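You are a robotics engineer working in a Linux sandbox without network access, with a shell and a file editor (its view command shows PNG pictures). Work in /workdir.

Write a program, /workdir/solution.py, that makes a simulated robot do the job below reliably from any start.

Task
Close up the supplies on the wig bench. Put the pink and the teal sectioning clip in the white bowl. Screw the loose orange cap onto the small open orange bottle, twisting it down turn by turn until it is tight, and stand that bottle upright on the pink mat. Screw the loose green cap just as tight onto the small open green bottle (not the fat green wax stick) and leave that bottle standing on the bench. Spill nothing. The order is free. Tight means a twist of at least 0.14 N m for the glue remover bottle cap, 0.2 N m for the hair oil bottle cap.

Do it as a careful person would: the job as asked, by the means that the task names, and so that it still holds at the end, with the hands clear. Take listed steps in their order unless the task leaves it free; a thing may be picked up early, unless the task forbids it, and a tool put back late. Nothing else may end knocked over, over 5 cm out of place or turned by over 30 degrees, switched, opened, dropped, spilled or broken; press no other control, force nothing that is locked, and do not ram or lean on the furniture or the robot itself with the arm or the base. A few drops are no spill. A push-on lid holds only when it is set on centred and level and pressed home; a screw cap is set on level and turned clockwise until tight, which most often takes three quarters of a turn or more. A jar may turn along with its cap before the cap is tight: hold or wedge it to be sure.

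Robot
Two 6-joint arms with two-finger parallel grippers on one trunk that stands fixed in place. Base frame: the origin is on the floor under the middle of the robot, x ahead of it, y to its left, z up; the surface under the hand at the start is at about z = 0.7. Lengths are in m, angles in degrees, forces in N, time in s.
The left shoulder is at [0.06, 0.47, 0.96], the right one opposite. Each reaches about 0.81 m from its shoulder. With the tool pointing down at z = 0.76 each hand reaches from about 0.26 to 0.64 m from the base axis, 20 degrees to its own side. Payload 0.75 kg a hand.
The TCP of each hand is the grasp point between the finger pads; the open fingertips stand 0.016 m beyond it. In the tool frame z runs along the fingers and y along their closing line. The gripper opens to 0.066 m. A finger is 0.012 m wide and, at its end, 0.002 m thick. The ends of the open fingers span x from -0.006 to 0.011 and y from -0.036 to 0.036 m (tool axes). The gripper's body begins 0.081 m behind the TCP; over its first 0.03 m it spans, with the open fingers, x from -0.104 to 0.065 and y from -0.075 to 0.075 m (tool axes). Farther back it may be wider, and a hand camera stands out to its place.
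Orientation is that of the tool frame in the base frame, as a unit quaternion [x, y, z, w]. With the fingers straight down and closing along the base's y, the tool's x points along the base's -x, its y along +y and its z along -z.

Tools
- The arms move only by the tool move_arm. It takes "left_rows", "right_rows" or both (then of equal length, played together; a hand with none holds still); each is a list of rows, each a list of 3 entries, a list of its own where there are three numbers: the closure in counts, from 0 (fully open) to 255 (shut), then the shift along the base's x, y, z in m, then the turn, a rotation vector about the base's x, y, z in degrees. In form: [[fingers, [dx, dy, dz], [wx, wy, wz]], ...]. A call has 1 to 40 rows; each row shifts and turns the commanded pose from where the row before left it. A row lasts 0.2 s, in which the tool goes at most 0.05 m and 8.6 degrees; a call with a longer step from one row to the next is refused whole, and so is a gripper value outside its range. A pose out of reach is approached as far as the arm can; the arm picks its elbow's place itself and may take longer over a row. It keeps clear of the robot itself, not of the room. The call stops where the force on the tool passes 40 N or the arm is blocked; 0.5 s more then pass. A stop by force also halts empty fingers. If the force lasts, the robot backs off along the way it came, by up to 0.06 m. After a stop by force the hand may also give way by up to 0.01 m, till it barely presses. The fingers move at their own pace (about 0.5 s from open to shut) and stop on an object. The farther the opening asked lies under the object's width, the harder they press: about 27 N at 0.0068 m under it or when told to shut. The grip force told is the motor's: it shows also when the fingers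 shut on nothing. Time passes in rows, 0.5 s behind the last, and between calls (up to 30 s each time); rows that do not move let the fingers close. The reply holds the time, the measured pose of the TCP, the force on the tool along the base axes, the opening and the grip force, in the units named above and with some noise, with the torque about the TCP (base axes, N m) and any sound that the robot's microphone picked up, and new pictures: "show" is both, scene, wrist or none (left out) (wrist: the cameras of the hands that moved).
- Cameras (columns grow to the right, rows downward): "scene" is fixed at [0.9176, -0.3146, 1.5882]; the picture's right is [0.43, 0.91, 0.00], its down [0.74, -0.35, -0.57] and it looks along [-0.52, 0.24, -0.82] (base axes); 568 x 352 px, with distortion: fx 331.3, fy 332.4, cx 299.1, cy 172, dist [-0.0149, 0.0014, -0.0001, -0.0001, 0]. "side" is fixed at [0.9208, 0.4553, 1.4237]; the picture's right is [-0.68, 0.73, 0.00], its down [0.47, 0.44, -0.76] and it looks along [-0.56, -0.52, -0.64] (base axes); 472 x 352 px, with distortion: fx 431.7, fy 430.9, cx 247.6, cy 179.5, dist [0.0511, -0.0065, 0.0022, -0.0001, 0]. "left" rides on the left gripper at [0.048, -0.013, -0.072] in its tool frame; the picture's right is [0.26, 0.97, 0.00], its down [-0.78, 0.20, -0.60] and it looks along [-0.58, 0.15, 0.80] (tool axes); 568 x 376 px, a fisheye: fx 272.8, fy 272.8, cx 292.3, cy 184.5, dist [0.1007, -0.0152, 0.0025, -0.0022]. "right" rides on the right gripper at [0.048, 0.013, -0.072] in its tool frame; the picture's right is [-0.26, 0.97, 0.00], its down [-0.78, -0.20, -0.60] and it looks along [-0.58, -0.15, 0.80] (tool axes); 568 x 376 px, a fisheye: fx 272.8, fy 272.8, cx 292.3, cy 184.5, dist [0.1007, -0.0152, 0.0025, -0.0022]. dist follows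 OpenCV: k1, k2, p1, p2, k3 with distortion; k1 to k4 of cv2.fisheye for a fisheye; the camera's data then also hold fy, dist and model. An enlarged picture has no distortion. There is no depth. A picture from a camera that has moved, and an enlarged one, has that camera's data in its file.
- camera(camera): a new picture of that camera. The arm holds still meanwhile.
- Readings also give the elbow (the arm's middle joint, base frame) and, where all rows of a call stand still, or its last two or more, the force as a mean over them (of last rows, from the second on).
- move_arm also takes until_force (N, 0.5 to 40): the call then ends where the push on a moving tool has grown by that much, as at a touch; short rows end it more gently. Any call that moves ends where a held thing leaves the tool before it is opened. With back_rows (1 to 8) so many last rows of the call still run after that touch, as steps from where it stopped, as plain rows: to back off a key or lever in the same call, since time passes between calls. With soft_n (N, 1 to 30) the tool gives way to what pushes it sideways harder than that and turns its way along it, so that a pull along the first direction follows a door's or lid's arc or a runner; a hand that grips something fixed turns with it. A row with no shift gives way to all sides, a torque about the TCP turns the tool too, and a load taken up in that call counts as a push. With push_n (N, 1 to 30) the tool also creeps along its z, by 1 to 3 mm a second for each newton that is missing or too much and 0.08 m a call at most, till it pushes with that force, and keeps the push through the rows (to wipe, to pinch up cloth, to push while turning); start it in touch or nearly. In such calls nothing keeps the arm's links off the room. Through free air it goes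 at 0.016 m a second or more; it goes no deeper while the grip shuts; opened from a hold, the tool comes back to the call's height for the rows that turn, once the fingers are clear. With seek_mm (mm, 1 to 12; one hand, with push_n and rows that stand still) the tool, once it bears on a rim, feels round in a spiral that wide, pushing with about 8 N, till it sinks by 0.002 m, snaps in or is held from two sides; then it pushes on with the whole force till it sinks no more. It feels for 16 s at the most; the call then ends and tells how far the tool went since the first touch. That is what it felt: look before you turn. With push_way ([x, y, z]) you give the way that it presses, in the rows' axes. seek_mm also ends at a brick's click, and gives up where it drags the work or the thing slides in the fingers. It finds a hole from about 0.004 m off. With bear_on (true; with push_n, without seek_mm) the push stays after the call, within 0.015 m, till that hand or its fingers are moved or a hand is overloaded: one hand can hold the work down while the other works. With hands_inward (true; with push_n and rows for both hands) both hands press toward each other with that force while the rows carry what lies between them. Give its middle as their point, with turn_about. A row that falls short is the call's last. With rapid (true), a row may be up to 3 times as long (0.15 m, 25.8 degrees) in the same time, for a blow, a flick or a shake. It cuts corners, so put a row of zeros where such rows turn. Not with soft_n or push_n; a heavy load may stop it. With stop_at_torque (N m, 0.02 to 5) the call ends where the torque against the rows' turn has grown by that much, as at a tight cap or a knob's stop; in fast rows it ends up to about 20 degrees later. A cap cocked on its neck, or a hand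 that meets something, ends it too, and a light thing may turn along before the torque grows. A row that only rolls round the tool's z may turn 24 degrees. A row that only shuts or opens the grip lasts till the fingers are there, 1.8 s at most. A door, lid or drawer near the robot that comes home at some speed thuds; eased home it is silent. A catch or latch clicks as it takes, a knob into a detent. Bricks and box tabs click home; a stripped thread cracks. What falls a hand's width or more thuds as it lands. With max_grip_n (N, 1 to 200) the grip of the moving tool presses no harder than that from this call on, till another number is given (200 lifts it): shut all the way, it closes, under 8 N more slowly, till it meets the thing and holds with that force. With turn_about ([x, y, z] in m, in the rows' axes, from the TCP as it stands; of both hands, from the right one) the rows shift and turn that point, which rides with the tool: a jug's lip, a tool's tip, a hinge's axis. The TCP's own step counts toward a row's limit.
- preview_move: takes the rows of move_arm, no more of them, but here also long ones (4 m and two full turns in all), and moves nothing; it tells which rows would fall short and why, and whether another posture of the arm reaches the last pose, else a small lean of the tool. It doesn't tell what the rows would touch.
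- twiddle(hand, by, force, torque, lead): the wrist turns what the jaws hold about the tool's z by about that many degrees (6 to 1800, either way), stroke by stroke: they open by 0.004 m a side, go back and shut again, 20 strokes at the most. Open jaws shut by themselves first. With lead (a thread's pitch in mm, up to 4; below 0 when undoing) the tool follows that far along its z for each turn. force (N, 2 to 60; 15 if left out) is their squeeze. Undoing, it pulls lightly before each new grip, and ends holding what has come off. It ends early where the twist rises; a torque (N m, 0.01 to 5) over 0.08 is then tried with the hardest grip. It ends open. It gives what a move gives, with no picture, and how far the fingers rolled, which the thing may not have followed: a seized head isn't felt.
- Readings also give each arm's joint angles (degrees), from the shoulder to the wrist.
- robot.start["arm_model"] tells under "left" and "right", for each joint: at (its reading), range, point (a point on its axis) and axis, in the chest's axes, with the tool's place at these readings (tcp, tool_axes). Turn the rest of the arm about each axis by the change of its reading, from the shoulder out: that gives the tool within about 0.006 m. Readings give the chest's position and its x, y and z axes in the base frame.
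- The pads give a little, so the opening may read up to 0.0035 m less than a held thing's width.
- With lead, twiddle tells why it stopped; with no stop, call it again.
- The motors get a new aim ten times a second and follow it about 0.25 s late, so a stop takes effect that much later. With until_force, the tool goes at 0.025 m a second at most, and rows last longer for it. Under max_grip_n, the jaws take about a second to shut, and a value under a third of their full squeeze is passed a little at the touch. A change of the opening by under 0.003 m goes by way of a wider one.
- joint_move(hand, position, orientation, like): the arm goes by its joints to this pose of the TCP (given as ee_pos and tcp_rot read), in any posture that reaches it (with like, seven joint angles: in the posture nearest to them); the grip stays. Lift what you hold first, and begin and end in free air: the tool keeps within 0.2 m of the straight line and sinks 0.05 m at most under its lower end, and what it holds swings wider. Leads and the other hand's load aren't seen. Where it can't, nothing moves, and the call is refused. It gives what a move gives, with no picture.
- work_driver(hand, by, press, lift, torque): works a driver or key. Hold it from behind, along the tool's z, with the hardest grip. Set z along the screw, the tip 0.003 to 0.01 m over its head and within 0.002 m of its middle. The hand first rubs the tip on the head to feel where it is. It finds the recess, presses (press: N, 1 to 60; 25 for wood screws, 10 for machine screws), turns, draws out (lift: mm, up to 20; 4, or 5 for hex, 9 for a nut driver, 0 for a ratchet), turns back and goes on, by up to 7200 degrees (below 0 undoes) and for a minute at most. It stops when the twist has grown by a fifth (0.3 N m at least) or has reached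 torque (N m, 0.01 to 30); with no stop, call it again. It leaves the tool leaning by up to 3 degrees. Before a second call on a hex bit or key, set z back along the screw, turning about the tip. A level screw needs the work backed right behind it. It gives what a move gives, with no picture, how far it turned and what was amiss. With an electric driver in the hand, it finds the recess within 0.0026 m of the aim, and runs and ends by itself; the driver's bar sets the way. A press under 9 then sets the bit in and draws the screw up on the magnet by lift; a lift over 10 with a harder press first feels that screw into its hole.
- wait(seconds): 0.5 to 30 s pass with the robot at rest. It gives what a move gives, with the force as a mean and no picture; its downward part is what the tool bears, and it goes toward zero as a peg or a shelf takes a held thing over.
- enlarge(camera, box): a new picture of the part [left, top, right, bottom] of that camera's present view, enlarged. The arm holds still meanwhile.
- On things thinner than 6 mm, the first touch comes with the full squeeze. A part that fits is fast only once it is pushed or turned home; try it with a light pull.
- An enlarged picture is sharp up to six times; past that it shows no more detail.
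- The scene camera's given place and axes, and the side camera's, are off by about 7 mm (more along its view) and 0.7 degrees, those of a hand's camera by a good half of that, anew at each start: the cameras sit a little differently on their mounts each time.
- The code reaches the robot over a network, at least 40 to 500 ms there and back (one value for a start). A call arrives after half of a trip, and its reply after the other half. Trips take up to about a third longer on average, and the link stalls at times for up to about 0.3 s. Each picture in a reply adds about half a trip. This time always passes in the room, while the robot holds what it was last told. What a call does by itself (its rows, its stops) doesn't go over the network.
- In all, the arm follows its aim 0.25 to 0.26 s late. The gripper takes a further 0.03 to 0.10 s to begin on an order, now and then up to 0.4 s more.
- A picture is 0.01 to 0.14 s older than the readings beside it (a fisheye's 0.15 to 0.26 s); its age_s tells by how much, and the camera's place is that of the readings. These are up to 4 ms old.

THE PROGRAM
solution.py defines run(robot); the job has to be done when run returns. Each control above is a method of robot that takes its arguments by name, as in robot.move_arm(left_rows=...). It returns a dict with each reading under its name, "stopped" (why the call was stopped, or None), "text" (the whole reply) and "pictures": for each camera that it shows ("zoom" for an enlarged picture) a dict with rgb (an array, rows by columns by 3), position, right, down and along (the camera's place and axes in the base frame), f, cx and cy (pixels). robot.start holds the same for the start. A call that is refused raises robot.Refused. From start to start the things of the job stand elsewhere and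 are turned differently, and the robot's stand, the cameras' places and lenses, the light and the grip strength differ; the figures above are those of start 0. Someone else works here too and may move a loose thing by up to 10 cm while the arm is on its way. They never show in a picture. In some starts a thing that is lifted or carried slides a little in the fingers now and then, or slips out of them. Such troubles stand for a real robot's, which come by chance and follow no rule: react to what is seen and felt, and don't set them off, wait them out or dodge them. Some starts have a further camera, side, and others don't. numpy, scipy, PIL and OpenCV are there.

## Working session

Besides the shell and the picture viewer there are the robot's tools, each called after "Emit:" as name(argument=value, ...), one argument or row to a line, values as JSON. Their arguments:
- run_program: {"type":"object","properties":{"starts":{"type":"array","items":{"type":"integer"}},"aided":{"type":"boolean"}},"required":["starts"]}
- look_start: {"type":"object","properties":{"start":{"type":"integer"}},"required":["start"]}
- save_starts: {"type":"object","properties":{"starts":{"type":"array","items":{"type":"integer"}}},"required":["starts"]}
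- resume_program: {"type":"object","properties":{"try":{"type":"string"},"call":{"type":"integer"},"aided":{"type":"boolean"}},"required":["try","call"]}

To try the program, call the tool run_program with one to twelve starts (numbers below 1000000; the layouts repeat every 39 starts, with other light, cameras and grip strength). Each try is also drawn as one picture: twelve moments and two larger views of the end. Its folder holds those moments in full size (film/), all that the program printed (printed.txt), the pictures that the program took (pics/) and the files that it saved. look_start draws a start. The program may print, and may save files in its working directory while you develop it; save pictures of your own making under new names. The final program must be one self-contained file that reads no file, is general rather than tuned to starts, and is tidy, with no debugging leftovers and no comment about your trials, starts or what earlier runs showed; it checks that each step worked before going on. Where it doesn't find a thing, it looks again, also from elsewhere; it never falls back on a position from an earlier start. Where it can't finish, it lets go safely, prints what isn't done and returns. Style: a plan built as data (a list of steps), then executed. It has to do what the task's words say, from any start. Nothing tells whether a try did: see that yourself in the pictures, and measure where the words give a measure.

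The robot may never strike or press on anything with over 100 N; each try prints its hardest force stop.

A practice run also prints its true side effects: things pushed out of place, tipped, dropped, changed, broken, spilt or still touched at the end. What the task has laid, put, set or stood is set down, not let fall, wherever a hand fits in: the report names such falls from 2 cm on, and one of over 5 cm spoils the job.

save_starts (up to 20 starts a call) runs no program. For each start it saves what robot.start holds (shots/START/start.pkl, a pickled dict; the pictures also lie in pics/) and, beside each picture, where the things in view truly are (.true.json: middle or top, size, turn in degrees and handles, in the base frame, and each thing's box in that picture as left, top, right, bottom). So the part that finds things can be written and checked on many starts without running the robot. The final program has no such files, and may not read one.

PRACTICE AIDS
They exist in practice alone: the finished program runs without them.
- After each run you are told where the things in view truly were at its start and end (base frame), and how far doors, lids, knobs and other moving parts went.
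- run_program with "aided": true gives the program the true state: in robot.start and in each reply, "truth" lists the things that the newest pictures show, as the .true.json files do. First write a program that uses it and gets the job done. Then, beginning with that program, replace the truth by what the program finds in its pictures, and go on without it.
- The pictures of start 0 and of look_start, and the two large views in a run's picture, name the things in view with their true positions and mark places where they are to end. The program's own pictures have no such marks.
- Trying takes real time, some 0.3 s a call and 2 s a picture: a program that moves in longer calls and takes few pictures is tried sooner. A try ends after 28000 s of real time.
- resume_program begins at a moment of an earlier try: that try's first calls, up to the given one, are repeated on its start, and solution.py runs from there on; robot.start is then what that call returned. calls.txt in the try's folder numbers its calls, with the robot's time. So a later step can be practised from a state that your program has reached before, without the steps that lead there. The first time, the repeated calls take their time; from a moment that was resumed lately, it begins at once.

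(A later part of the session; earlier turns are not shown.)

```bash
cd /workdir && cat src/70_worker.py src/80_plan.py
```

```text
# ---------------------------------------------------------------- handling

# Where the hands look from, one after the other: the angle toward the other arm, the distance and the lean.
LOOKOUTS = [(20, 0.33, -10), (50, 0.36, -10), (35, 0.48, 0), (55, 0.3, -25), (0, 0.42, 0)]
TWIST_MARGIN = 0.07


class Worker:
    """What the robot can do with the things. Each skill checks its result and raises Trouble if it failed."""

    def __init__(self, robot, things):
        link = Link(robot)
        self.arms, self.things = [Arm(link, "left"), Arm(link, "right")], things
        self.eyes = Eyes(link, self.arms, things)
        self.planner = Planner(self.arms, self.eyes)
        self.twists = {}
        self.unseen = self.eyes.survey(things)

    def other(self, arm):
        return self.arms[1 - self.arms.index(arm)]

    def look_round(self):
        """Finds every thing anew, from as many lookouts as that takes."""
        unseen = self.things
        for lookout in LOOKOUTS:
            for arm in self.arms:
                self.park(arm, lookout)
            unseen = self.unseen = self.eyes.survey(unseen)
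            if not unseen:
                break

    def fly(self, arm, goal):
        """Takes the empty hand to a pose high over the bench."""
        other = self.other(arm)
        arm.grip(FULL_OPENING)
        if other.held or norm(other.pose().p - arm.pose().p) < 0.2:
            self.follow(arm, goal, 0.15)
        else:
            arm.swing(goal)
        arm.rest()

    def park(self, arm, lookout=LOOKOUTS[0]):
        if not arm.held and not arm.is_at(arm.lookout(*lookout), 0.03):
            self.fly(arm, arm.lookout(*lookout))

    def follow(self, arm, goal, speed):
        for pose in self.planner.route(arm, goal):
            if not arm.is_at(pose, 0.004):
                arm.glide(pose, speed)

    def reach(self, arm, thing, grasp):
        """Puts the open fingers round the thing, measuring it at each stage. Returns its pose as last seen."""
        self.park(self.other(arm))
        self.fly(arm, arm.way_out(thing.pose @ grasp)[1])
        if sideways(grasp):
            arm.settle(arm.way_out(thing.pose @ grasp)[0].shifted(0.035 * UP), 0.004)
        else:
            self.eyes.bench.learn(self.eyes.view(arm.side), self.eyes.known())
        self.eyes.measure(arm, thing, ROUGHLY)
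        arm.grip(thing.shape.opening)
        arm.settle(arm.way_out(thing.pose @ grasp)[0], 0.003)
        return self.centre(arm, thing, grasp, self.eyes.measure(arm, thing))

    def centre(self, arm, thing, grasp, seen):
        for _ in range(3):
            arm.settle(seen @ grasp, speed=0.03)
            seen = self.eyes.measure(arm, thing)
            if arm.is_at(seen @ grasp, 0.0025):
                break
        return seen

    def clasp(self, arm, thing):
        arm.grip(0.0)
        if not arm.grips(thing):
            raise Trouble(f"the fingers did not close on {thing}")

    def take(self, arm, thing, grasp):
        load = self.reach(arm, thing, grasp)
        load = arm.pose().inverse() @ load
        _, shift = self.planner.freeing(arm, thing, grasp, self.planner.room(thing))
        self.clasp(arm, thing)
        arm.held, arm.load, thing.snags = thing, load.shifted([0, -load(grasp.along(0.008).p)[1], 0]), ()
        if shift.any():
            arm.glide(arm.pose().shifted(shift + 0.005 * UP), 0.03)

    def carry(self, arm, goals, ignored=()):
        """Carries the held thing over the easiest goal, and returns that goal."""
        room = self.planner.room(arm, arm.held, *ignored)
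        _, goal = self.planner.easiest(arm, arm.held, arm.load.inverse(), goals, room)
        if not goal:
            raise Trouble(f"there is no room to put {arm.held} down")
        self.follow(arm, hover(goal) @ arm.load.inverse(), 0.07)
        arm.rest()
        if arm.held.shape is not CLIP:
            self.eyes.measure_load(arm)
        return goal

    def lower(self, arm, goal, height=0.008, tolerance=0.002):
        """Lowers the held thing from that height till it bears on what is under the goal."""
        tool = goal @ arm.load.inverse()
        arm.settle(tool.shifted(height * UP), tolerance, 0.04)
        for _ in range(2):
            arm.glide(tool.shifted(-0.003 * UP), 0.02, free=False)

    def release(self, arm, opening):
        arm.rest()
        arm.held = None
        arm.grip(opening)

    def withdraw(self, arm):
        if arm.pose().p[2] < BENCH + TRAVEL_HEIGHT - 0.02:
            for pose, speed in zip(arm.way_out(arm.pose()), (0.05, 0.12)):
                arm.glide(pose, speed, free=False)
            arm.rest()

    def put(self, arm, goals, bowl=None):
        """Sets the held thing down at one of the goals, which may lie in a bowl, and draws the hand back."""
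        thing = arm.held
        goal = self.carry(arm, goals, self.eyes.contents(bowl))
        if bowl:
            before = bowl.pose.p
            self.eyes.measure(arm, bowl, ROUGHLY)
            goal = goal.shifted(bowl.pose.p - before)
        self.lower(arm, goal)
        self.release(arm, thing.shape.opening)
        thing.pose, thing.base = goal, bowl
        self.withdraw(arm)

    def bring(self, thing, goals, bowl=None):
        """Takes the thing to one of the goals; by way of a spot between the arms if neither can do it alone."""
        choice = self.planner.transfer(thing, goals, self.arms, self.eyes.contents(bowl))
        if not choice:
            middle = self.planner.shared_spots(thing)
            self.convey(thing, self.planner.transfer(thing, middle, self.arms), middle)
            choice = self.planner.transfer(thing, goals, self.arms, self.eyes.contents(bowl))
        self.convey(thing, choice, goals, bowl)

    def convey(self, thing, choice, goals, bowl=None):
        if not choice:
            raise Trouble(f"neither hand can take {thing} to its place")
        arm, thing.pose, grasp = choice
        self.take(arm, thing, grasp)
        self.put(arm, goals, bowl)
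        arm.grip(FULL_OPENING)
        if not bowl:
            self.eyes.measure(arm, thing, ROUGHLY)
        elif not self.eyes.shows_inside(self.eyes.view(arm.side), thing):
            thing.drop()
            raise Trouble(f"{thing} does not show in {bowl}")

    def put_in(self, clip, bowl):
        self.bring(clip, self.planner.bowl_spots(clip, bowl), bowl)

    def is_in(self, clip, bowl):
        return clip.base is bowl

    def stand_on_mat(self, bottle):
        self.bring(bottle, self.planner.mat_spots(bottle))

    def is_on_mat(self, bottle):
        bench = self.eyes.bench
        return pick(bench.mat(), bench.cells(bottle.pose.p)) > 0

    def screw_on(self, cap, bottle, torque):
        station = self.prepare(cap, bottle)
        holder, twister = station.holder, station.twister
        bottle.pose = Pose(bottle.pose.p, station.pose.R)
        self.take(holder, bottle, SIDE_HOLD)
        holder.press(0.008)
        if not cap.base:
            self.seat(twister, holder, cap)
        self.tighten(twister, holder, cap, torque)
        self.clear_hands()

    def is_tight(self, cap, bottle, torque):
        return cap.base is bottle and self.twists.get(cap, 0) >= torque

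    def prepare(self, cap, bottle):
        """Stands the bottle where both hands can work on it, with room for them and its cap in reach."""
        station = self.planner.station(bottle, cap)
        for other in self.eyes.known():
            if other.shape.name == "bottle" and other is not bottle and not self.is_on_mat(other):
                roomier = self.planner.station(bottle, cap, other)
                if roomier.cost + 1.5 < station.cost:
                    station = roomier
                    self.bring(other, self.planner.spots(other, 0.07, station))
        if not station.pose:
            raise Trouble(f"there is no place where both hands reach {bottle}")
        if not cap.base and self.planner.fetching(station.twister, cap, self.planner.room(cap, bottle, station=station)) > 5:
            spots = self.planner.spots(cap, 0.07, station)
            self.bring(cap, [(cost, pose) for cost, pose in spots if apart(pose.p, station.twister.shoulder) < 0.58])
        if apart(station.pose.p, bottle.pose.p) > 0.002:
            self.bring(bottle, [(0.0, station.pose)])
        return station

    def seat(self, twister, holder, cap):
        """Sets the cap level on the neck of the steadied bottle."""
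        bottle = holder.held
        neck = [(0.0, bottle.pose.along(BOTTLE_HEIGHT))]
        choice = self.planner.transfer(cap, neck, [twister], [bottle])
        if not choice:
            raise Trouble(f"the {twister.side} hand cannot bring {cap} to its bottle")
        _, cap.pose, grasp = choice
        self.take(twister, cap, grasp)
        goal = self.carry(twister, neck, [bottle])
        for width in (0.003, 0.0045, 0.003, 0.006):
            mouth = Pose(holder.steadied().along(BOTTLE_HEIGHT).p, goal.R)
            for _ in range(3):
                twister.settle(mouth.along(0.016) @ twister.load.inverse(), 0.003)
                seen = self.eyes.cap_over(holder, cap)
                twister.load = twister.pose().inverse() @ Pose(holder.steadied()(seen.p), cap.pose.R)
                if norm(seen.p[:2]) < 0.004:
                    break
            self.feel_for(twister, mouth, width)
            if cap.pose.p[2] < holder.steadied().p[2] + SEATED + 0.003:
                self.release(twister, CAP.opening)
                cap.base, bottle.shape = bottle, CLOSED_BOTTLE
                return self.withdraw(twister)
        raise Trouble(f"{cap} does not sink onto the neck")

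    def feel_for(self, arm, mouth, width):
        """Slides the held cap over a bottle's mouth in a zigzag, bearing on it lightly, till it sinks onto the neck."""
        tool, (outward, aside) = mouth @ arm.load.inverse(), heading(arm.azimuth(mouth.p) + np.array([0, 90]))
        arm.glide(tool.shifted(0.003 * UP - 0.005 * outward), 0.03)
        for ahead, side in zip(np.arange(-0.005, 0.0045, 0.001), itertools.cycle((1, -1))):
            arm.glide(tool.shifted(ahead * outward + side * width * aside - 0.006 * UP), 0.008, free=False)
            sunk = mouth.p[2] - arm.held.pose.p[2]
            if sunk > 0.004:
                return arm.glide(arm.pose().shifted((sunk - 0.015) * UP), 0.015, free=False)

    def tighten(self, twister, holder, cap, torque):
        """Turns the cap clockwise, stroke by stroke, till the twist is well over that torque."""
        cap.pose = upright(holder.steadied().along(SEATED).p, bearing(holder.pose().R[:, 2]))
        rolls = self.planner.stroke(twister, cap)
        grasp = TWIST_HOLD.rolled(rolls[0])
        seen = self.reach(twister, cap, grasp)
        friction, twist = np.mean([twister.twist(3) for _ in range(9)][1:]), 0.0
        for _ in range(int(720 / (rolls[-1] - rolls[0]))):
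            seen = self.centre(twister, cap, grasp, seen)
            self.clasp(twister, cap)
            twister.press(0.012)
            readings = []
            while len(readings) < len(rolls) - 1 and twist < torque + TWIST_MARGIN:
                readings.append(twister.twist(TWIST_STEP) - friction)
                twist = max(twist, np.sum(readings[-3:]) / 3)
            self.release(twister, CAP.opening)
            if twist >= torque + TWIST_MARGIN or np.mean(readings) >= torque:
                break
        self.withdraw(twister)
        seen = self.eyes.cap_over(holder, cap)
        if twist < torque or seen.p[2] > SEATED + 0.001 or tilt_of(seen.R[:, 2]) > 6:
            raise Trouble(f"{cap} is not down tight (twist {twist:.2f} N m, rim {1000 * seen.p[2]:.0f} mm high)")
        self.twists[cap] = twist

    def let_stand(self, arm):
        """Makes sure that the held thing stands on what is right under it, and opens the fingers."""
        thing = arm.held
        standing = upright(over(thing.pose.p, 0), bearing(thing.pose.R[:, 0]))
        arm.glide(standing.shifted(-0.002 * UP) @ arm.load.inverse(), 0.02, free=False)
        arm.held, thing.pose = None, standing
        arm.grip(thing.shape.opening)

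    def let_go(self, arm):
        """Sets down whatever the hand still holds, and draws it back."""
        thing = arm.held
        if thing and not arm.grips(thing):
            arm.held = None
            thing.drop()
        elif thing and (sideways(arm.pose()) or thing.pose.p[2] < BENCH + 0.008):
            self.let_stand(arm)
        elif thing:
            self.put(arm, self.planner.spots(thing, 0.02))
        arm.grip(max(arm.opening, min(arm.read("width") + 0.02, FULL_OPENING)))
        self.withdraw(arm)

    def clear_hands(self):
        """Lets go with both hands and parks them, one that steadies a bottle last."""
        for arm in sorted(self.arms, key=lambda arm: sideways(arm.pose())):
            self.let_go(arm)
            self.park(arm)

    def start_over(self):
        for _ in range(3):
            try:
                self.clear_hands()
                return self.look_round()
            except Trouble as trouble:
                print(f"While letting go: {trouble}.")


# ---------------------------------------------------------------- the plan

@dataclass
class Step:
    text: str
    action: Callable
    check: Callable
    arguments: tuple
    tries: int = 6

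    def unseen(self, worker):
        return [thing for thing in worker.unseen if thing in self.arguments]

    def is_done(self, worker):
        return not self.unseen(worker) and self.check(worker, *self.arguments)

    def attempt(self, worker):
        self.tries -= 1
        if self.unseen(worker):
            self.tries -= 2
            raise Trouble(f"{self.unseen(worker)[0]} is not to be seen")
        self.action(worker, *self.arguments)


def make_plan():
    """The things of the job, in the order in which they are looked for, and its steps."""
    bowl, teal, pink = Thing("white", BOWL), Thing("teal", CLIP), Thing("pink", CLIP)
    orange, green = Thing("orange", BOTTLE), Thing("green", BOTTLE)
    orange_cap, green_cap = Thing("orange", CAP), Thing("green", CAP)
    return [bowl, orange, green, orange_cap, green_cap, teal, pink], [
        Step("put the pink clip in the bowl", Worker.put_in, Worker.is_in, (pink, bowl)),
        Step("put the teal clip in the bowl", Worker.put_in, Worker.is_in, (teal, bowl)),
        Step("screw the orange cap tight", Worker.screw_on, Worker.is_tight, (orange_cap, orange, 0.14)),
        Step("stand the orange bottle on the mat", Worker.stand_on_mat, Worker.is_on_mat, (orange,)),
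        Step("screw the green cap tight", Worker.screw_on, Worker.is_tight, (green_cap, green, 0.2)),
    ]


def run(robot):
    things, plan = make_plan()
    worker = Worker(robot, things)

    def pending():
        return [step for step in plan if step.tries > 0 and not step.is_done(worker)]

    worker.start_over()
    while pending():
        try:
            while pending():
                step = pending()[0]
                step.attempt(worker)
        except Trouble as trouble:
            print(f"Trying to {step.text}: {trouble}.")
        worker.start_over()
    for step in plan:
        print(f"{'Done' if step.is_done(worker) else 'NOT DONE'}: {step.text}.")
    for cap, twist in worker.twists.items():
        print(f"Twist measured on {cap}: {twist:.2f} N m.")
```

```bash
cd /workdir && cat dev/cords.py dev/rec.py dev/ed.py dev/b.sh dev/o.sh && ls runs | tail -20 && ls view
```

```text
import sys; sys.path.insert(0,'/workdir/dev')
from replay import *
from common import load,truth
ims=[]
for s in range(39):
    d=load(s); T=truth(s); t=T.get('teal')
    if not t: continue
    P=upright(over(t['centre'],0),t['yaw']); best=[]
    for c,p in d['pictures'].items():
        v=View(p,c); 
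        g=lattice(span(.09,.001),span(.09,.001),[.008]); px=v.project(P(g)); 
        tone=pick(v.tones,px); ok=tone[:,0]>4.4
        if ok.sum()<1000: continue
        v.wood=np.median(tone[ok],0); m=pick(v.mask('teal'),px)>.5
        if m.sum()>700 and np.ptp(g[m,0])>.09: best.append((v.scale(P.p),v,g[m].mean(0)))
    if not best: print('none',s); continue
    _,v,c=max(best,key=first)
    g=lattice(span(.05,.0007),span(.085,.0007),[0])[:,[1,0,2]]+c
    im=pick(v.rgb,v.project(P(g))).reshape(len(span(.05,.0007)),-1,3); ims.append(label(im,'%d%s'%(s,v.camera[:2])))
sheet(ims,6)
import sys; sys.path.insert(0,'/workdir/dev')
from replay import *
SH={'cap_outline':CAP,'bottle_outline':BOTTLE,'closed_outline':CLOSED_BOTTLE,'body_outline':BOTTLE_BODY,'bowl_outline':BOWL,'clip_outline':CLIP}
def recs(run,want=lambda r:True):
    """yields (record, view, thing)"""
    f=f'/workdir/runs/{run}/rec.pkl'; R=pickle.load(open(f if os.path.exists(f) else f'/workdir/cache/rec_{run}.pkl','rb')); L=logof(run)
    for r in R:
        if not want(r): continue
        v=View(list(L[r['i']][2]['pictures'].values())[0],r['cam']); v.pose=Pose(*r['vp']); v.wood=r['wood']
        v.free=np.unpackbits(r['free'])[:v.free.size].reshape(v.free.shape).astype(np.float32)
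        yield r,v,Thing(r['colour'],SH[r['outline']],Pose(*r['p']))
def recim(r,v,t,P=None):
    im=draw(v,t.shape.outline,t.colour,P or Pose(*r['r'][:2])); im[cv2.Canny((v.free*255).astype(np.uint8),50,100)>0]=(255,0,0)
    return label(im,'%d %.2f'%(r['i'],r['r'][2]))
if __name__=='__main__':
    ims=[]; A=sys.argv[1:]
    while A:
        run=A.pop(0); I=[]
        while A and '_' not in A[0]: I.append(int(A.pop(0)))
        ims+=[recim(*x) for x in recs(run,lambda r:r['i'] in I)]
    sheet(ims,3,size=460)
import glob
def sub(old,new,count=1):
    fs=[f for f in sorted(glob.glob('/workdir/src/*.py'))+['/workdir/dev/wrap.py','/workdir/dev/spies.py'] if old in open(f).read()]
    assert len(fs)==1,(fs,old[:80])
    s=open(fs[0]).read(); assert count==0 or s.count(old)==count,(s.count(old),old[:80])
    open(fs[0],'w').write(s.replace(old,new))
def block(start,end,new):
    fs=[f for f in sorted(glob.glob('/workdir/src/*.py')) if start in open(f).read()]
    assert len(fs)==1,(fs,start)
    s=open(fs[0]).read(); assert s.count(start)==1,start
    a=s.index(start); b=s.index(end,a+1) if end else len(s)
    open(fs[0],'w').write(s[:a]+new+s[b:])
#!/bin/bash
# dev build (with logging); "final" builds the plain program
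cd /workdir; if [ "$1" = final ]; then cat src/*.py > solution.py; else cat src/*.py dev/wrap.py > solution.py; fi; python -m py_compile solution.py
#!/bin/bash
grep -E "cap_over|XX|feel|twists|!!|station|> (bring|screw)" /workdir/runs/$1/trace.txt | awk -v a=${2:-0} -v b=${3:-99999} '$1>=a && $1<=b' | cut -c1-${4:-170}
016_start1
017_start1
018_start0
018_start1
018_start12
019_start1
020_start0
020_start1
020_start12
021_start1
022_start0
023_start0
024_start0
025_start0
026_start1
026_start12
027_start43
027_start46
027_start49
027_start64
a.png
b.png
scene0.png
scene1.png
scene2.png
scene3.png
side0.png
side1.png
side2.png
side3.png
```

```bash
cd /workdir && cat dev/wrap.py dev/spies.py dev/replay.py dev/common.py
```

```text
# ======== dev logging
import pickle as _pk, time as _time, traceback as _tb
np.set_printoptions(precision=3, suppress=True, linewidth=200)
LOG=[]; T={}; OBJ={}; _F=[None]; _D=[0]
TN={'white bowl':'tint bowl','pink clip':'pink clip jaw','teal clip':'teal clip jaw','orange bottle':'glue remover bottle','green bottle':'hair oil bottle','orange cap':'glue remover bottle cap','green cap':'hair oil bottle cap'}
def out(*a): print('%d'%(len(LOG)-1),' '*_D[0],*a,file=_F[0],flush=True)
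def fmt(x):
    if isinstance(x,Pose):
        z=x.R[:,2]
        if z[2]>.5: return '(%.4f %.4f %.4f y%.0f t%.0f)'%(*x.p,bearing(x.R[:,0]),tilt_of(z))
        return '(%.4f %.4f %.4f y%.0f l%.0f)'%(*x.p,wrap(bearing(x.R[:,1])-90),-np.degrees(np.arcsin(x.R[2,0])))
    if isinstance(x,Arm): return x.side
    if isinstance(x,Thing): return str(x)[4:]
    if isinstance(x,(float,np.floating)): return '%.3g'%x
    if isinstance(x,(list,tuple)): return '['+' '.join(map(fmt,x))+']' if len(x)<6 else '[%d]'%len(x)
    if isinstance(x,np.ndarray): return str(x) if x.size<7 else '<%d>'%len(x)
    if x is None or isinstance(x,(str,int,bool,np.bool_)): return str(x)
    return '_'
def note(d):
    for t in d.get('truth') or []:
        n=t['name']; o=T.get(n); T[n]=t
def tr(th):
    t=T.get(TN[str(th)[4:]]); return 'true %s y%s t%s'%(t['centre'],t.get('yaw'),t.get('tilt')) if t else ''
_call=Link.call
def _lc(s,name,**k):
    d=_call(s,name,**k); LOG.append((name,k,d)); note(d)
    e=' | '.join(l[:200] for l in d['text'].split('\n') if not l.startswith(('left_','right_','chest','truth','clock','stops so far')) and 'allow a turn' not in l)
    if name not in('camera','enlarge') and (e or d['stopped']): out('!!',name,d['stopped'],e)
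    return d
Link.call=_lc
def spy(cls,name,nest=False,tail=None):
    f=getattr(cls,name,None)
    if f is None: return
    def g(s,*a,**k):
        OBJ[cls.__name__]=s; t0=_time.process_time()
        if nest: out('>',name,*map(fmt,a)); _D[0]+=1
        try: r=f(s,*a,**k)
        except Trouble as e:
            if not hasattr(e,'told'): e.told=1; out('XX',name,*map(fmt,a),e)
            raise
        finally: _D[0]-=nest
        dt=_time.process_time()-t0
        if not nest: out(name,*[fmt(x) for x in a if fmt(x)!='_'],'->',fmt(r),tail(s,*a) if tail else '','%.0fs'%dt if dt>2 else '')
        return r
    setattr(cls,name,g)
_reg=Bench.register
def _rg(s,v): r=_reg(s,v); OBJ['share']=r[0]; return r
Bench.register=_rg
spy(Eyes,'view',tail=lambda s,c,*a: '%.2f %s %s'%(OBJ['share'],OBJ.pop('innov',''),'') if c!='scene' else '')
_fa=Arm.found_at
def _f_(s,p): a=s.pose().change_to(p); _fa(s,p); OBJ['innov']='%s > %s'%(a.round(1),s.pose().change_to(p).round(1))
Arm.found_at=_f_
spy(Thing,'fit',tail=lambda s,v,*a: '%s %s '%(v.camera,fmt(s))+tr(s)); spy(Thing,'snags_in'); spy(Thing,'candidates')
spy(Arm,'settle',tail=lambda s,g,*a: '%s e%s %.1f'%(s.side,((s.pose().p-g.p)*1e3).round(1),norm(turn_of(s.pose().R@g.R.T))))
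spy(Arm,'grip',tail=lambda s,*a: '%s w%s f%s'%(s.side,s.read('width'),s.read('gripper_force')))
exec(open('/workdir/dev/spies.py').read())
VIEWS={}
_vo=Eyes.view_of
def _v(s,p,c): v=_vo(s,p,c); VIEWS[len(LOG)-1]=v if OBJ.get('keep') else None; return v
Eyes.view_of=_v
_run=run
def run(robot,path='trace.txt'):
    LOG.clear(); T.clear(); VIEWS.clear(); LOG.append(('start',{},robot.start)); note(robot.start); _F[0]=open(path,'w'); _D[0]=0
    try: _run(robot)
    except Exception:
        out(_tb.format_exc()); raise
    finally:
        if path=='trace.txt': _pk.dump(LOG,open('log.pkl','wb')); _pk.dump(REC,open('rec.pkl','wb'))
for n in 'look_round take put bring screw_on seat tighten let_stand start_over carry'.split(): spy(Worker,n,True)
spy(Planner,'transfer'); spy(Planner,'stroke',tail=lambda *a:''); spy(Planner,'route',tail=lambda *a:'')
_st=Planner.station
def _s(s,*a):
    t0=_time.process_time(); r=_st(s,*a); out('station',*map(fmt,a),'%.2f'%r.cost,fmt(r.pose),'holder',fmt(r.holder),'%.0fs'%(_time.process_time()-t0)); return r
Planner.station=_s
def _rel(h,c):
    a,b=(T.get(TN[str(t)[4:]]) for t in (c,h.held)); return 'true %s'%((np.array(a['centre'])-b['centre']+[0,0,.0385])@h.held.pose.R) if a and b else ''
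spy(Eyes,'cap_over',tail=lambda s,h,c:_rel(h,c)); spy(Eyes,'shows_inside',tail=lambda s,v,t:tr(t))
spy(Worker,'lower',tail=lambda s,a,g,*k:'at '+fmt(a.held.pose)+' F%s '%a.read('ft_force')+tr(a.held))
_tw=Arm.twist; TW=[]
def _t(s,a): r=_tw(s,a); TW.append(r); return r
Arm.twist=_t
_rl=Worker.release
def _re(s,a,o):
    if TW: out('twists',(np.array(TW)*100).round().astype(int).tolist(),'w',a.read('width'),[(T[n]['yaw'],T[n]['tilt']) for n in TN.values() if 'bottle' in n and n in T]); TW.clear()
    _rl(s,a,o)
Worker.release=_re
_gl=Arm.glide; GZ=[]
def _g(s,*a,**k):
    _gl(s,*a,**k)
    if s.held and 'mouth' in OBJ:
        d=(s.held.pose.p-OBJ['mouth'].p)*1e3; o=heading(s.azimuth(s.held.pose.p)); GZ.append('(%.1f %.1f %.1f)'%(d@o,d@np.cross(UP,o),d[2]))
Arm.glide=_g
_ff=Worker.feel_for
def _f2(s,a,m,w):
    OBJ['mouth']=m; GZ.clear()
    try: _ff(s,a,m,w)
    finally: OBJ.pop('mouth'); out('feel',*GZ)
Worker.feel_for=_f2
REC=[]; SUP=[]
_fo=fit_outline
def fit_outline(*a,**k): r=_fo(*a,**k); SUP.append(r[1]); return r
_tf=Thing.fit
def _tf2(s,v,p,l,*a,**k):
    SUP.clear(); r=_tf(s,v,p,l,*a,**k); t=T.get(TN[str(s)[4:]])
    if s.shape is CLIP and t:
        cl=[c for c in LOG[-1][2].get('truth') or [] if c['name']=='sectioning clip' and norm(np.array(c['centre'])-t['centre'])<.02]
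        t=cl[0] if cl else None; out('   both',np.round(SUP,2),t and t['yaw'])
    REC.append(dict(i=len(LOG)-1,cam=v.camera,vp=(v.pose.p,v.pose.R),free=np.packbits(v.free>.5),wood=v.wood,colour=s.colour,shape=s.shape.name,outline=s.shape.outline.__name__,p=(p.p,p.R),leeway=l,r=(r[0].p,r[0].R,r[1]),true=t))
    return r
Thing.fit=_tf2
import sys,glob,pickle,types,os
os.environ['OMP_NUM_THREADS']='1'
src=''.join(open(f).read() for f in sorted(glob.glob('/workdir/src/*.py')))+open('/workdir/dev/wrap.py').read()
if 'SRC' in os.environ: src=open(os.environ['SRC']).read()
solw=sys.modules['solw']=types.ModuleType('solw'); open('/tmp/solw%d.py'%os.getpid(),'w').write(src); exec(compile(src,'/tmp/solw%d.py'%os.getpid(),'exec'),solw.__dict__)
from solw import *
class End(BaseException): pass
def logof(run): return pickle.load(open(glob.glob(f'/workdir/runs/{run}/log.pkl')[-1],'rb'))
class Fake:
    class Refused(Exception): pass
    def __init__(s,log,upto): s.log=log; s.i=0; s.start=log[0][2]; s.upto=upto
    def __getattr__(s,name):
        def f(**k):
            s.i+=1
            if s.i>=len(s.log) or s.i>s.upto: raise End
            n,kk,d=s.log[s.i]
            if n!=name or kk.get('camera')!=k.get('camera'): print('diverged at',s.i,n,name); raise End
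            return d
        return f
KEEP=[1]
def replay(run,upto=10**9,keep=1):
    OBJ['keep']=keep
    try: solw.run(Fake(logof(run),upto),'/tmp/trace.txt')
    except End: pass
    return OBJ
def sheet(ims,n=3,name='a',size=None):
    if size: ims=[cv2.resize(i,None,fx=size/max(i.shape[:2]),fy=size/max(i.shape[:2]),interpolation=cv2.INTER_AREA) for i in ims]
    H=max(i.shape[0] for i in ims);W=max(i.shape[1] for i in ims)
    ims=[np.pad(i,((0,H-i.shape[0]),(0,W-i.shape[1]),(0,0))) for i in ims]
    while len(ims)%n: ims.append(ims[0]*0)
    cv2.imwrite(f'/workdir/view/{name}.png',np.vstack([np.hstack(ims[i:i+n]) for i in range(0,len(ims),n)])[:,:,::-1])
def label(im,t): im=im.copy(); cv2.putText(im,str(t),(5,22),0,.7,(255,255,0),2); return im
def draw(v,outline,colour,pose,im=None,col=(0,0,255)):
    im=v.rgb.copy() if im is None else im
    for pts,*_ in outline(colour,pose.inverse()(v.pose.p)):
        for u in v.project(pose(pts)): cv2.circle(im,tuple(np.round(u).astype(int)),1,col,-1)
    return im
def mapim(e):
    b=e.bench; im=np.zeros(b.heights.shape+(3,),np.uint8); im[b.top>0]=70; im[b.bare()>.026]=(0,120,0); im[b.covered()]=(200,200,0); im[b.mat()>0]=(255,100,200)
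    for p in b.tall_points():
        c=np.round(b.cells(p)).astype(int); im[c[1],c[0]]=(min(255,80+(p[2]-.7)*1400),0,0)
    im=cv2.resize(im,None,fx=2,fy=2,interpolation=0)
    for t in e.known(): cv2.polylines(im,[cv2.convexHull((b.cells(t.points())*2+1).astype(np.int32))],True,{'white':(255,255,255),'orange':(255,150,0),'green':(0,255,0),'teal':(0,255,255),'pink':(255,0,255)}[t.colour])
    return im[:,20:480]
FITS={}
_fit=Thing.fit
def _f(s,v,p,*a,**k): r=_fit(s,v,p,*a,**k); FITS[(len(LOG)-1)*KEEP[0]]=(v,copy.copy(s),p,r); return r
Thing.fit=_f
def fitim(i):
    if i not in FITS:
        v=VIEWS[i]; im=v.rgb.copy()
    else: v,t,p,(P,s)=FITS[i]; im=draw(v,t.shape.outline,t.colour,P)
    im[cv2.Canny((v.free*255).astype(np.uint8),50,100)>0]=(255,0,0)
    return label(im,'%d %.2f'%(i,s) if i in FITS else i)
if __name__=='__main__':
    I=list(map(int,sys.argv[2:])); O=replay(sys.argv[1],max(map(abs,I)))
    sheet([fitim(i) if i>0 else mapim(O['Eyes']) for i in I],3,size=460)
import pickle, json, glob, numpy as np, cv2, os
def load(s):
    d=pickle.load(open(f'/workdir/shots/{s}/start.pkl','rb'))
    return d
def truth(s):
    T={}
    clips=[]
    for f in glob.glob(f'/workdir/shots/{s}/pics/*.true.json'):
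        for t in json.load(open(f))['things']:
            if t['name']=='sectioning clip': clips.append(t)
            else: T[t['name']]=t
    for c in ('pink','teal','black'):
        j=T.get(c+' clip jaw')
        if j and clips:
            T[c]=min(clips,key=lambda t:np.linalg.norm(np.array(t['centre'])-j['centre']))
    return T
```

```bash
cd /workdir && python dev/cords.py
```

```text
(no output)
```

View /workdir/view/a.png

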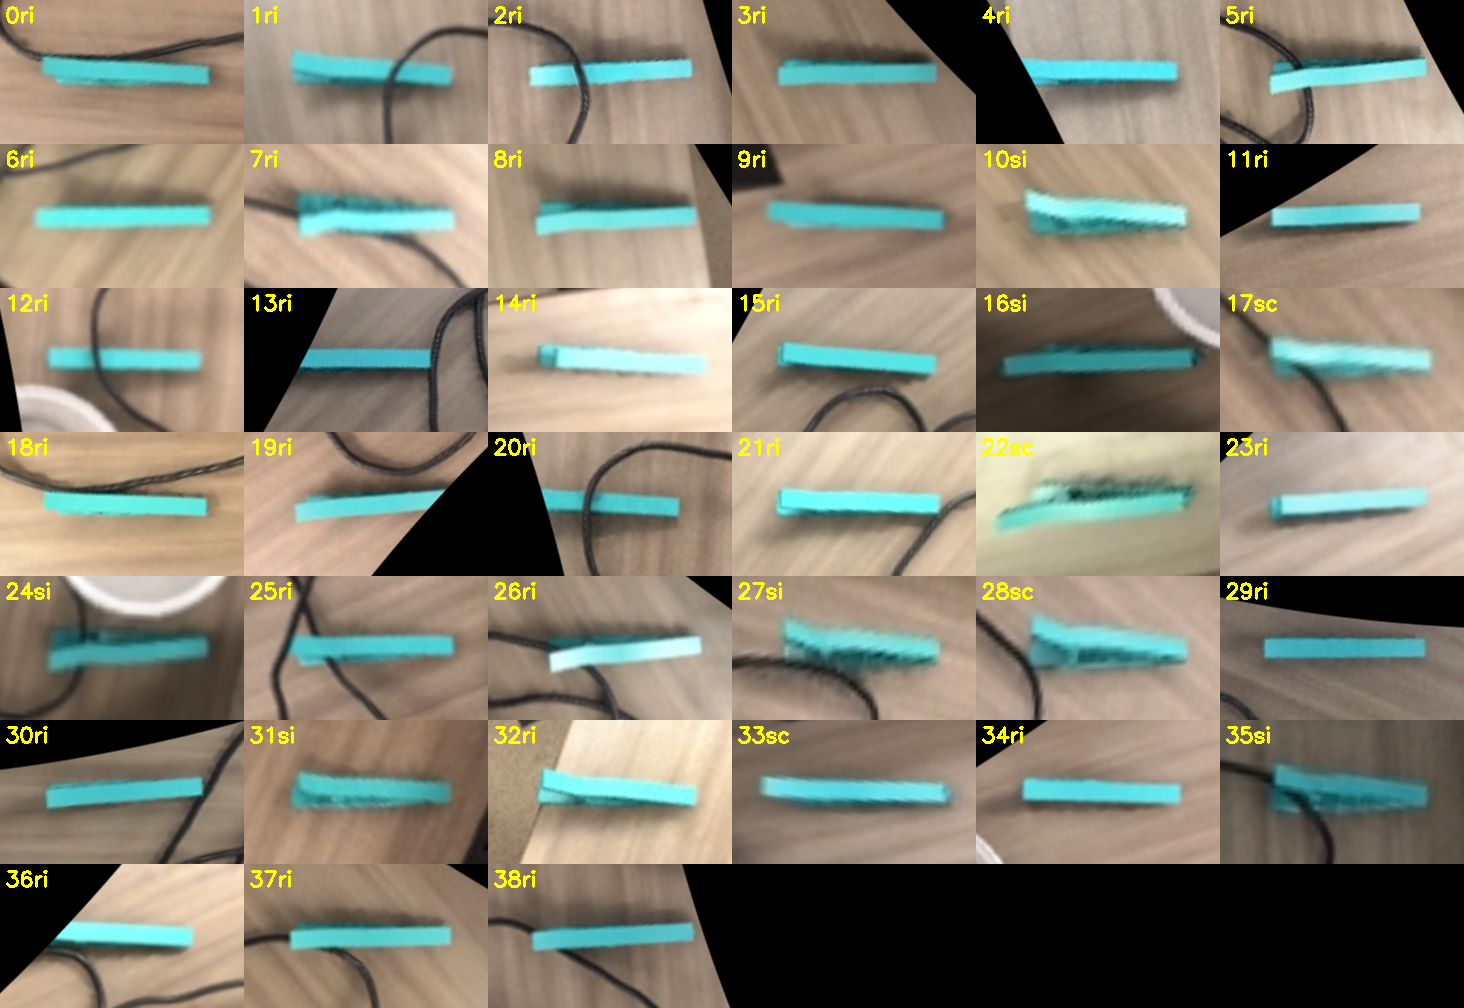

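```bash
cd /workdir && for r in 026_start1 026_start12 027_start43 027_start46 027_start49 027_start64; do echo == $r; grep -E "feel|cap_over" runs/$r/trace.txt | grep -B1 feel | grep -v '^--' | sed 's/  */ /g' | cut -c1-215; done
```

```text
== 026_start1
171 cap_over right orange cap -> (-0.0006 0.0014 0.1113 y-109 t2) true [0. 0. 0.112] 
181 feel (-3.6 -1.1 4.1) (-3.1 0.6 -1.5) (-1.6 0.5 -1.6) (-1.1 0.7 -1.6) (1.0 0.2 -1.4) (1.1 0.5 -1.5) (1.6 0.3 -1.5) (2.4 0.1 -1.4) (2.5 -0.8 -6.6) (3.6 -0.7 -11.1)
405 cap_over right green cap -> (-0.0010 -0.0007 0.1099 y-109 t1) true [-0. -0. 0.11] 
412 feel (-3.8 -0.8 3.1) (-4.0 1.0 -1.6) (-0.6 -0.9 -1.6) (-0.8 -0.7 -1.7) (-0.0 -1.3 -3.1) (-0.5 1.0 -4.7) (-0.0 0.6 -11.2)
== 026_start12
200 cap_over right orange cap -> (0.0020 -0.0024 0.1110 y-121 t1) true [ 0.003 -0.003 0.11 ] 
208 feel (-5.5 -2.3 2.0) (-3.7 0.9 -0.3) (-1.6 -0.2 -0.6) (-1.6 0.1 -0.6) (-0.6 -0.1 -0.5) (-0.1 0.2 -0.7) (-0.3 -0.4 -5.6) (0.7 -0.3 -10.0)
435 cap_over right green cap -> (0.0021 -0.0011 0.1119 y-119 t1) true [ 0.002 -0.001 0.111] 
442 feel (-5.5 -3.4 3.3) (-2.6 -1.5 -1.5) (-2.8 -1.2 -1.4) (-1.7 -0.2 -1.5) (0.7 -0.8 -3.9) (-0.1 -0.3 -4.0) (0.7 -0.4 -10.9)
== 027_start43
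387 cap_over left green cap -> (0.0006 0.0026 0.1141 y108 t3) true [0.001 0.002 0.115] 
394 feel (-6.4 1.8 1.9) (-2.9 1.5 -1.5) (-2.0 0.2 -1.6) (-1.1 0.8 -1.5) (-0.4 0.6 -1.7) (-1.1 2.3 -6.2) (-0.1 2.1 -10.7)
== 027_start46
248 cap_over right orange cap -> (-0.0004 -0.0005 0.1090 y-150 t3) true [0.003 0. 0.108] 
259 feel (-4.0 -0.3 4.9) (-2.2 3.0 4.0) (-2.3 -2.6 1.2) (-0.6 3.1 2.6) (-0.5 -1.8 1.2) (0.4 1.8 1.4) (0.8 -2.8 1.5) (2.9 3.4 3.0) (2.7 -2.3 1.5) (5.1 2.7 2.6) (4.9 -3.3 1.5)
262 cap_over right orange cap -> (0.0020 -0.0015 0.1091 y-150 t3) true [ 0.004 -0.001 0.107] 
273 feel (-7.3 1.0 4.3) (-4.1 3.5 2.8) (-3.3 -4.9 0.9) (-0.7 1.6 1.0) (0.5 -5.6 0.9) (2.3 -1.4 0.8) (2.8 -5.0 0.9) (4.6 2.6 2.1) (4.5 -5.6 1.0) (5.7 3.0 0.9) (6.2 -4.1 1.0)
276 cap_over right orange cap -> (-0.0026 -0.0016 0.1065 y-150 t3) true [-0. -0.001 0.107] 
287 feel (-2.5 1.1 4.9) (-4.6 2.3 -0.4) (-2.8 -3.4 0.3) (-3.2 2.6 0.5) (-1.6 -3.5 -0.1) (0.0 2.7 0.3) (1.2 -3.1 -0.4) (1.6 2.2 -0.2) (2.7 -1.5 -0.3) (3.1 2.2 0.9) (4.4 -3.7 -0.3)
290 cap_over right orange cap -> (0.0001 0.0014 0.1079 y-151 t2) true [0.003 0.002 0.108] 
301 feel (-4.7 -0.4 1.7) (-1.8 4.6 -0.5) (-4.2 -5.2 -0.6) (-3.4 5.8 -0.2) (-3.8 -6.2 1.1) (-1.7 6.1 0.1) (-2.0 -6.3 -0.3) (0.4 4.9 -0.0) (0.8 -6.5 -0.2) (2.4 4.9 0.6) (5.5 -6.8 1.4)
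389 cap_over right orange cap -> (-0.0001 -0.0007 0.1097 y-125 t2) true [ 0.003 -0.001 0.111] 
400 feel (-4.5 0.2 5.7) (-4.6 2.3 -3.8) (-2.8 -0.4 -3.4) (-1.4 3.7 -3.2) (-1.0 0.1 -3.3) (-0.2 1.8 -3.3) (1.2 0.3 -2.9) (1.5 0.4 -3.0) (2.1 0.7 -2.9) (4.6 2.6 -2.9) (5.1 0.2 -2.6)
403 cap_over right orange cap -> (-0.0027 0.0003 0.1057 y-125 t2) true [0.001 0.001 0.106] 
410 feel (-5.3 0.2 2.5) (-4.1 1.9 -2.1) (-2.2 -1.9 -2.3) (-1.7 -0.4 -2.3) (-1.2 -2.3 -2.7) (-1.5 -1.5 -4.7) (-1.6 -2.0 -11.4)
648 cap_over right green cap -> (0.0011 -0.0008 0.1076 y-151 t3) true [ 0.002 -0.002 0.108] 
659 feel (-5.2 -0.5 3.4) (-3.2 1.7 0.4) (-2.0 0.5 0.4) (-1.7 0.6 0.2) (-1.6 -0.3 0.5) (-1.1 0.3 0.3) (0.4 -0.7 0.2) (1.7 -0.1 0.2) (1.3 -1.6 -3.1) (2.3 -0.5 -5.2) (3.5 -0.6 -9.4)
== 027_start49
169 cap_over right orange cap -> (-0.0014 -0.0003 0.1100 y-171 t2) true [ 0.001 -0.002 0.11 ] 
177 feel (-5.2 0.7 4.5) (-3.7 1.6 -1.0) (-2.8 -0.6 -1.3) (-2.0 -0.0 -1.3) (0.2 -0.6 -1.1) (1.2 -0.1 -1.3) (1.7 -1.2 -6.2) (2.3 -0.7 -10.5)
704 cap_over right green cap -> (0.0008 -0.0027 0.1071 y-159 t2) true [ 0.002 -0.004 0.106] 
713 feel (-5.0 0.1 4.2) (-2.7 1.1 -1.1) (-2.7 0.8 -1.0) (-1.7 0.8 -1.1) (-0.6 -0.4 -1.1) (-0.1 -0.2 -1.1) (0.4 0.0 -1.0) (0.8 0.7 -5.1) (2.5 1.5 -10.4)
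== 027_start64
169 cap_over right orange cap -> (0.0027 0.0008 0.1112 y-162 t2) true [0.004 0.001 0.112] 
176 feel (-5.5 -0.2 0.3) (-2.9 2.8 -0.8) (-0.4 0.1 -0.9) (0.8 1.0 -0.8) (1.0 -0.6 -2.3) (1.4 1.2 -4.2) (2.0 1.8 -10.1)
446 cap_over right green cap -> (0.0012 -0.0005 0.1137 y-161 t2) true [ 0.003 -0.002 0.113] 
454 feel (-4.8 -0.7 3.5) (-3.2 3.9 -0.4) (-2.4 1.0 -0.6) (-0.5 2.1 -0.9) (0.2 -0.4 -0.8) (0.6 0.3 -0.7) (0.7 -1.3 -4.2) (1.1 -0.7 -10.1)
```

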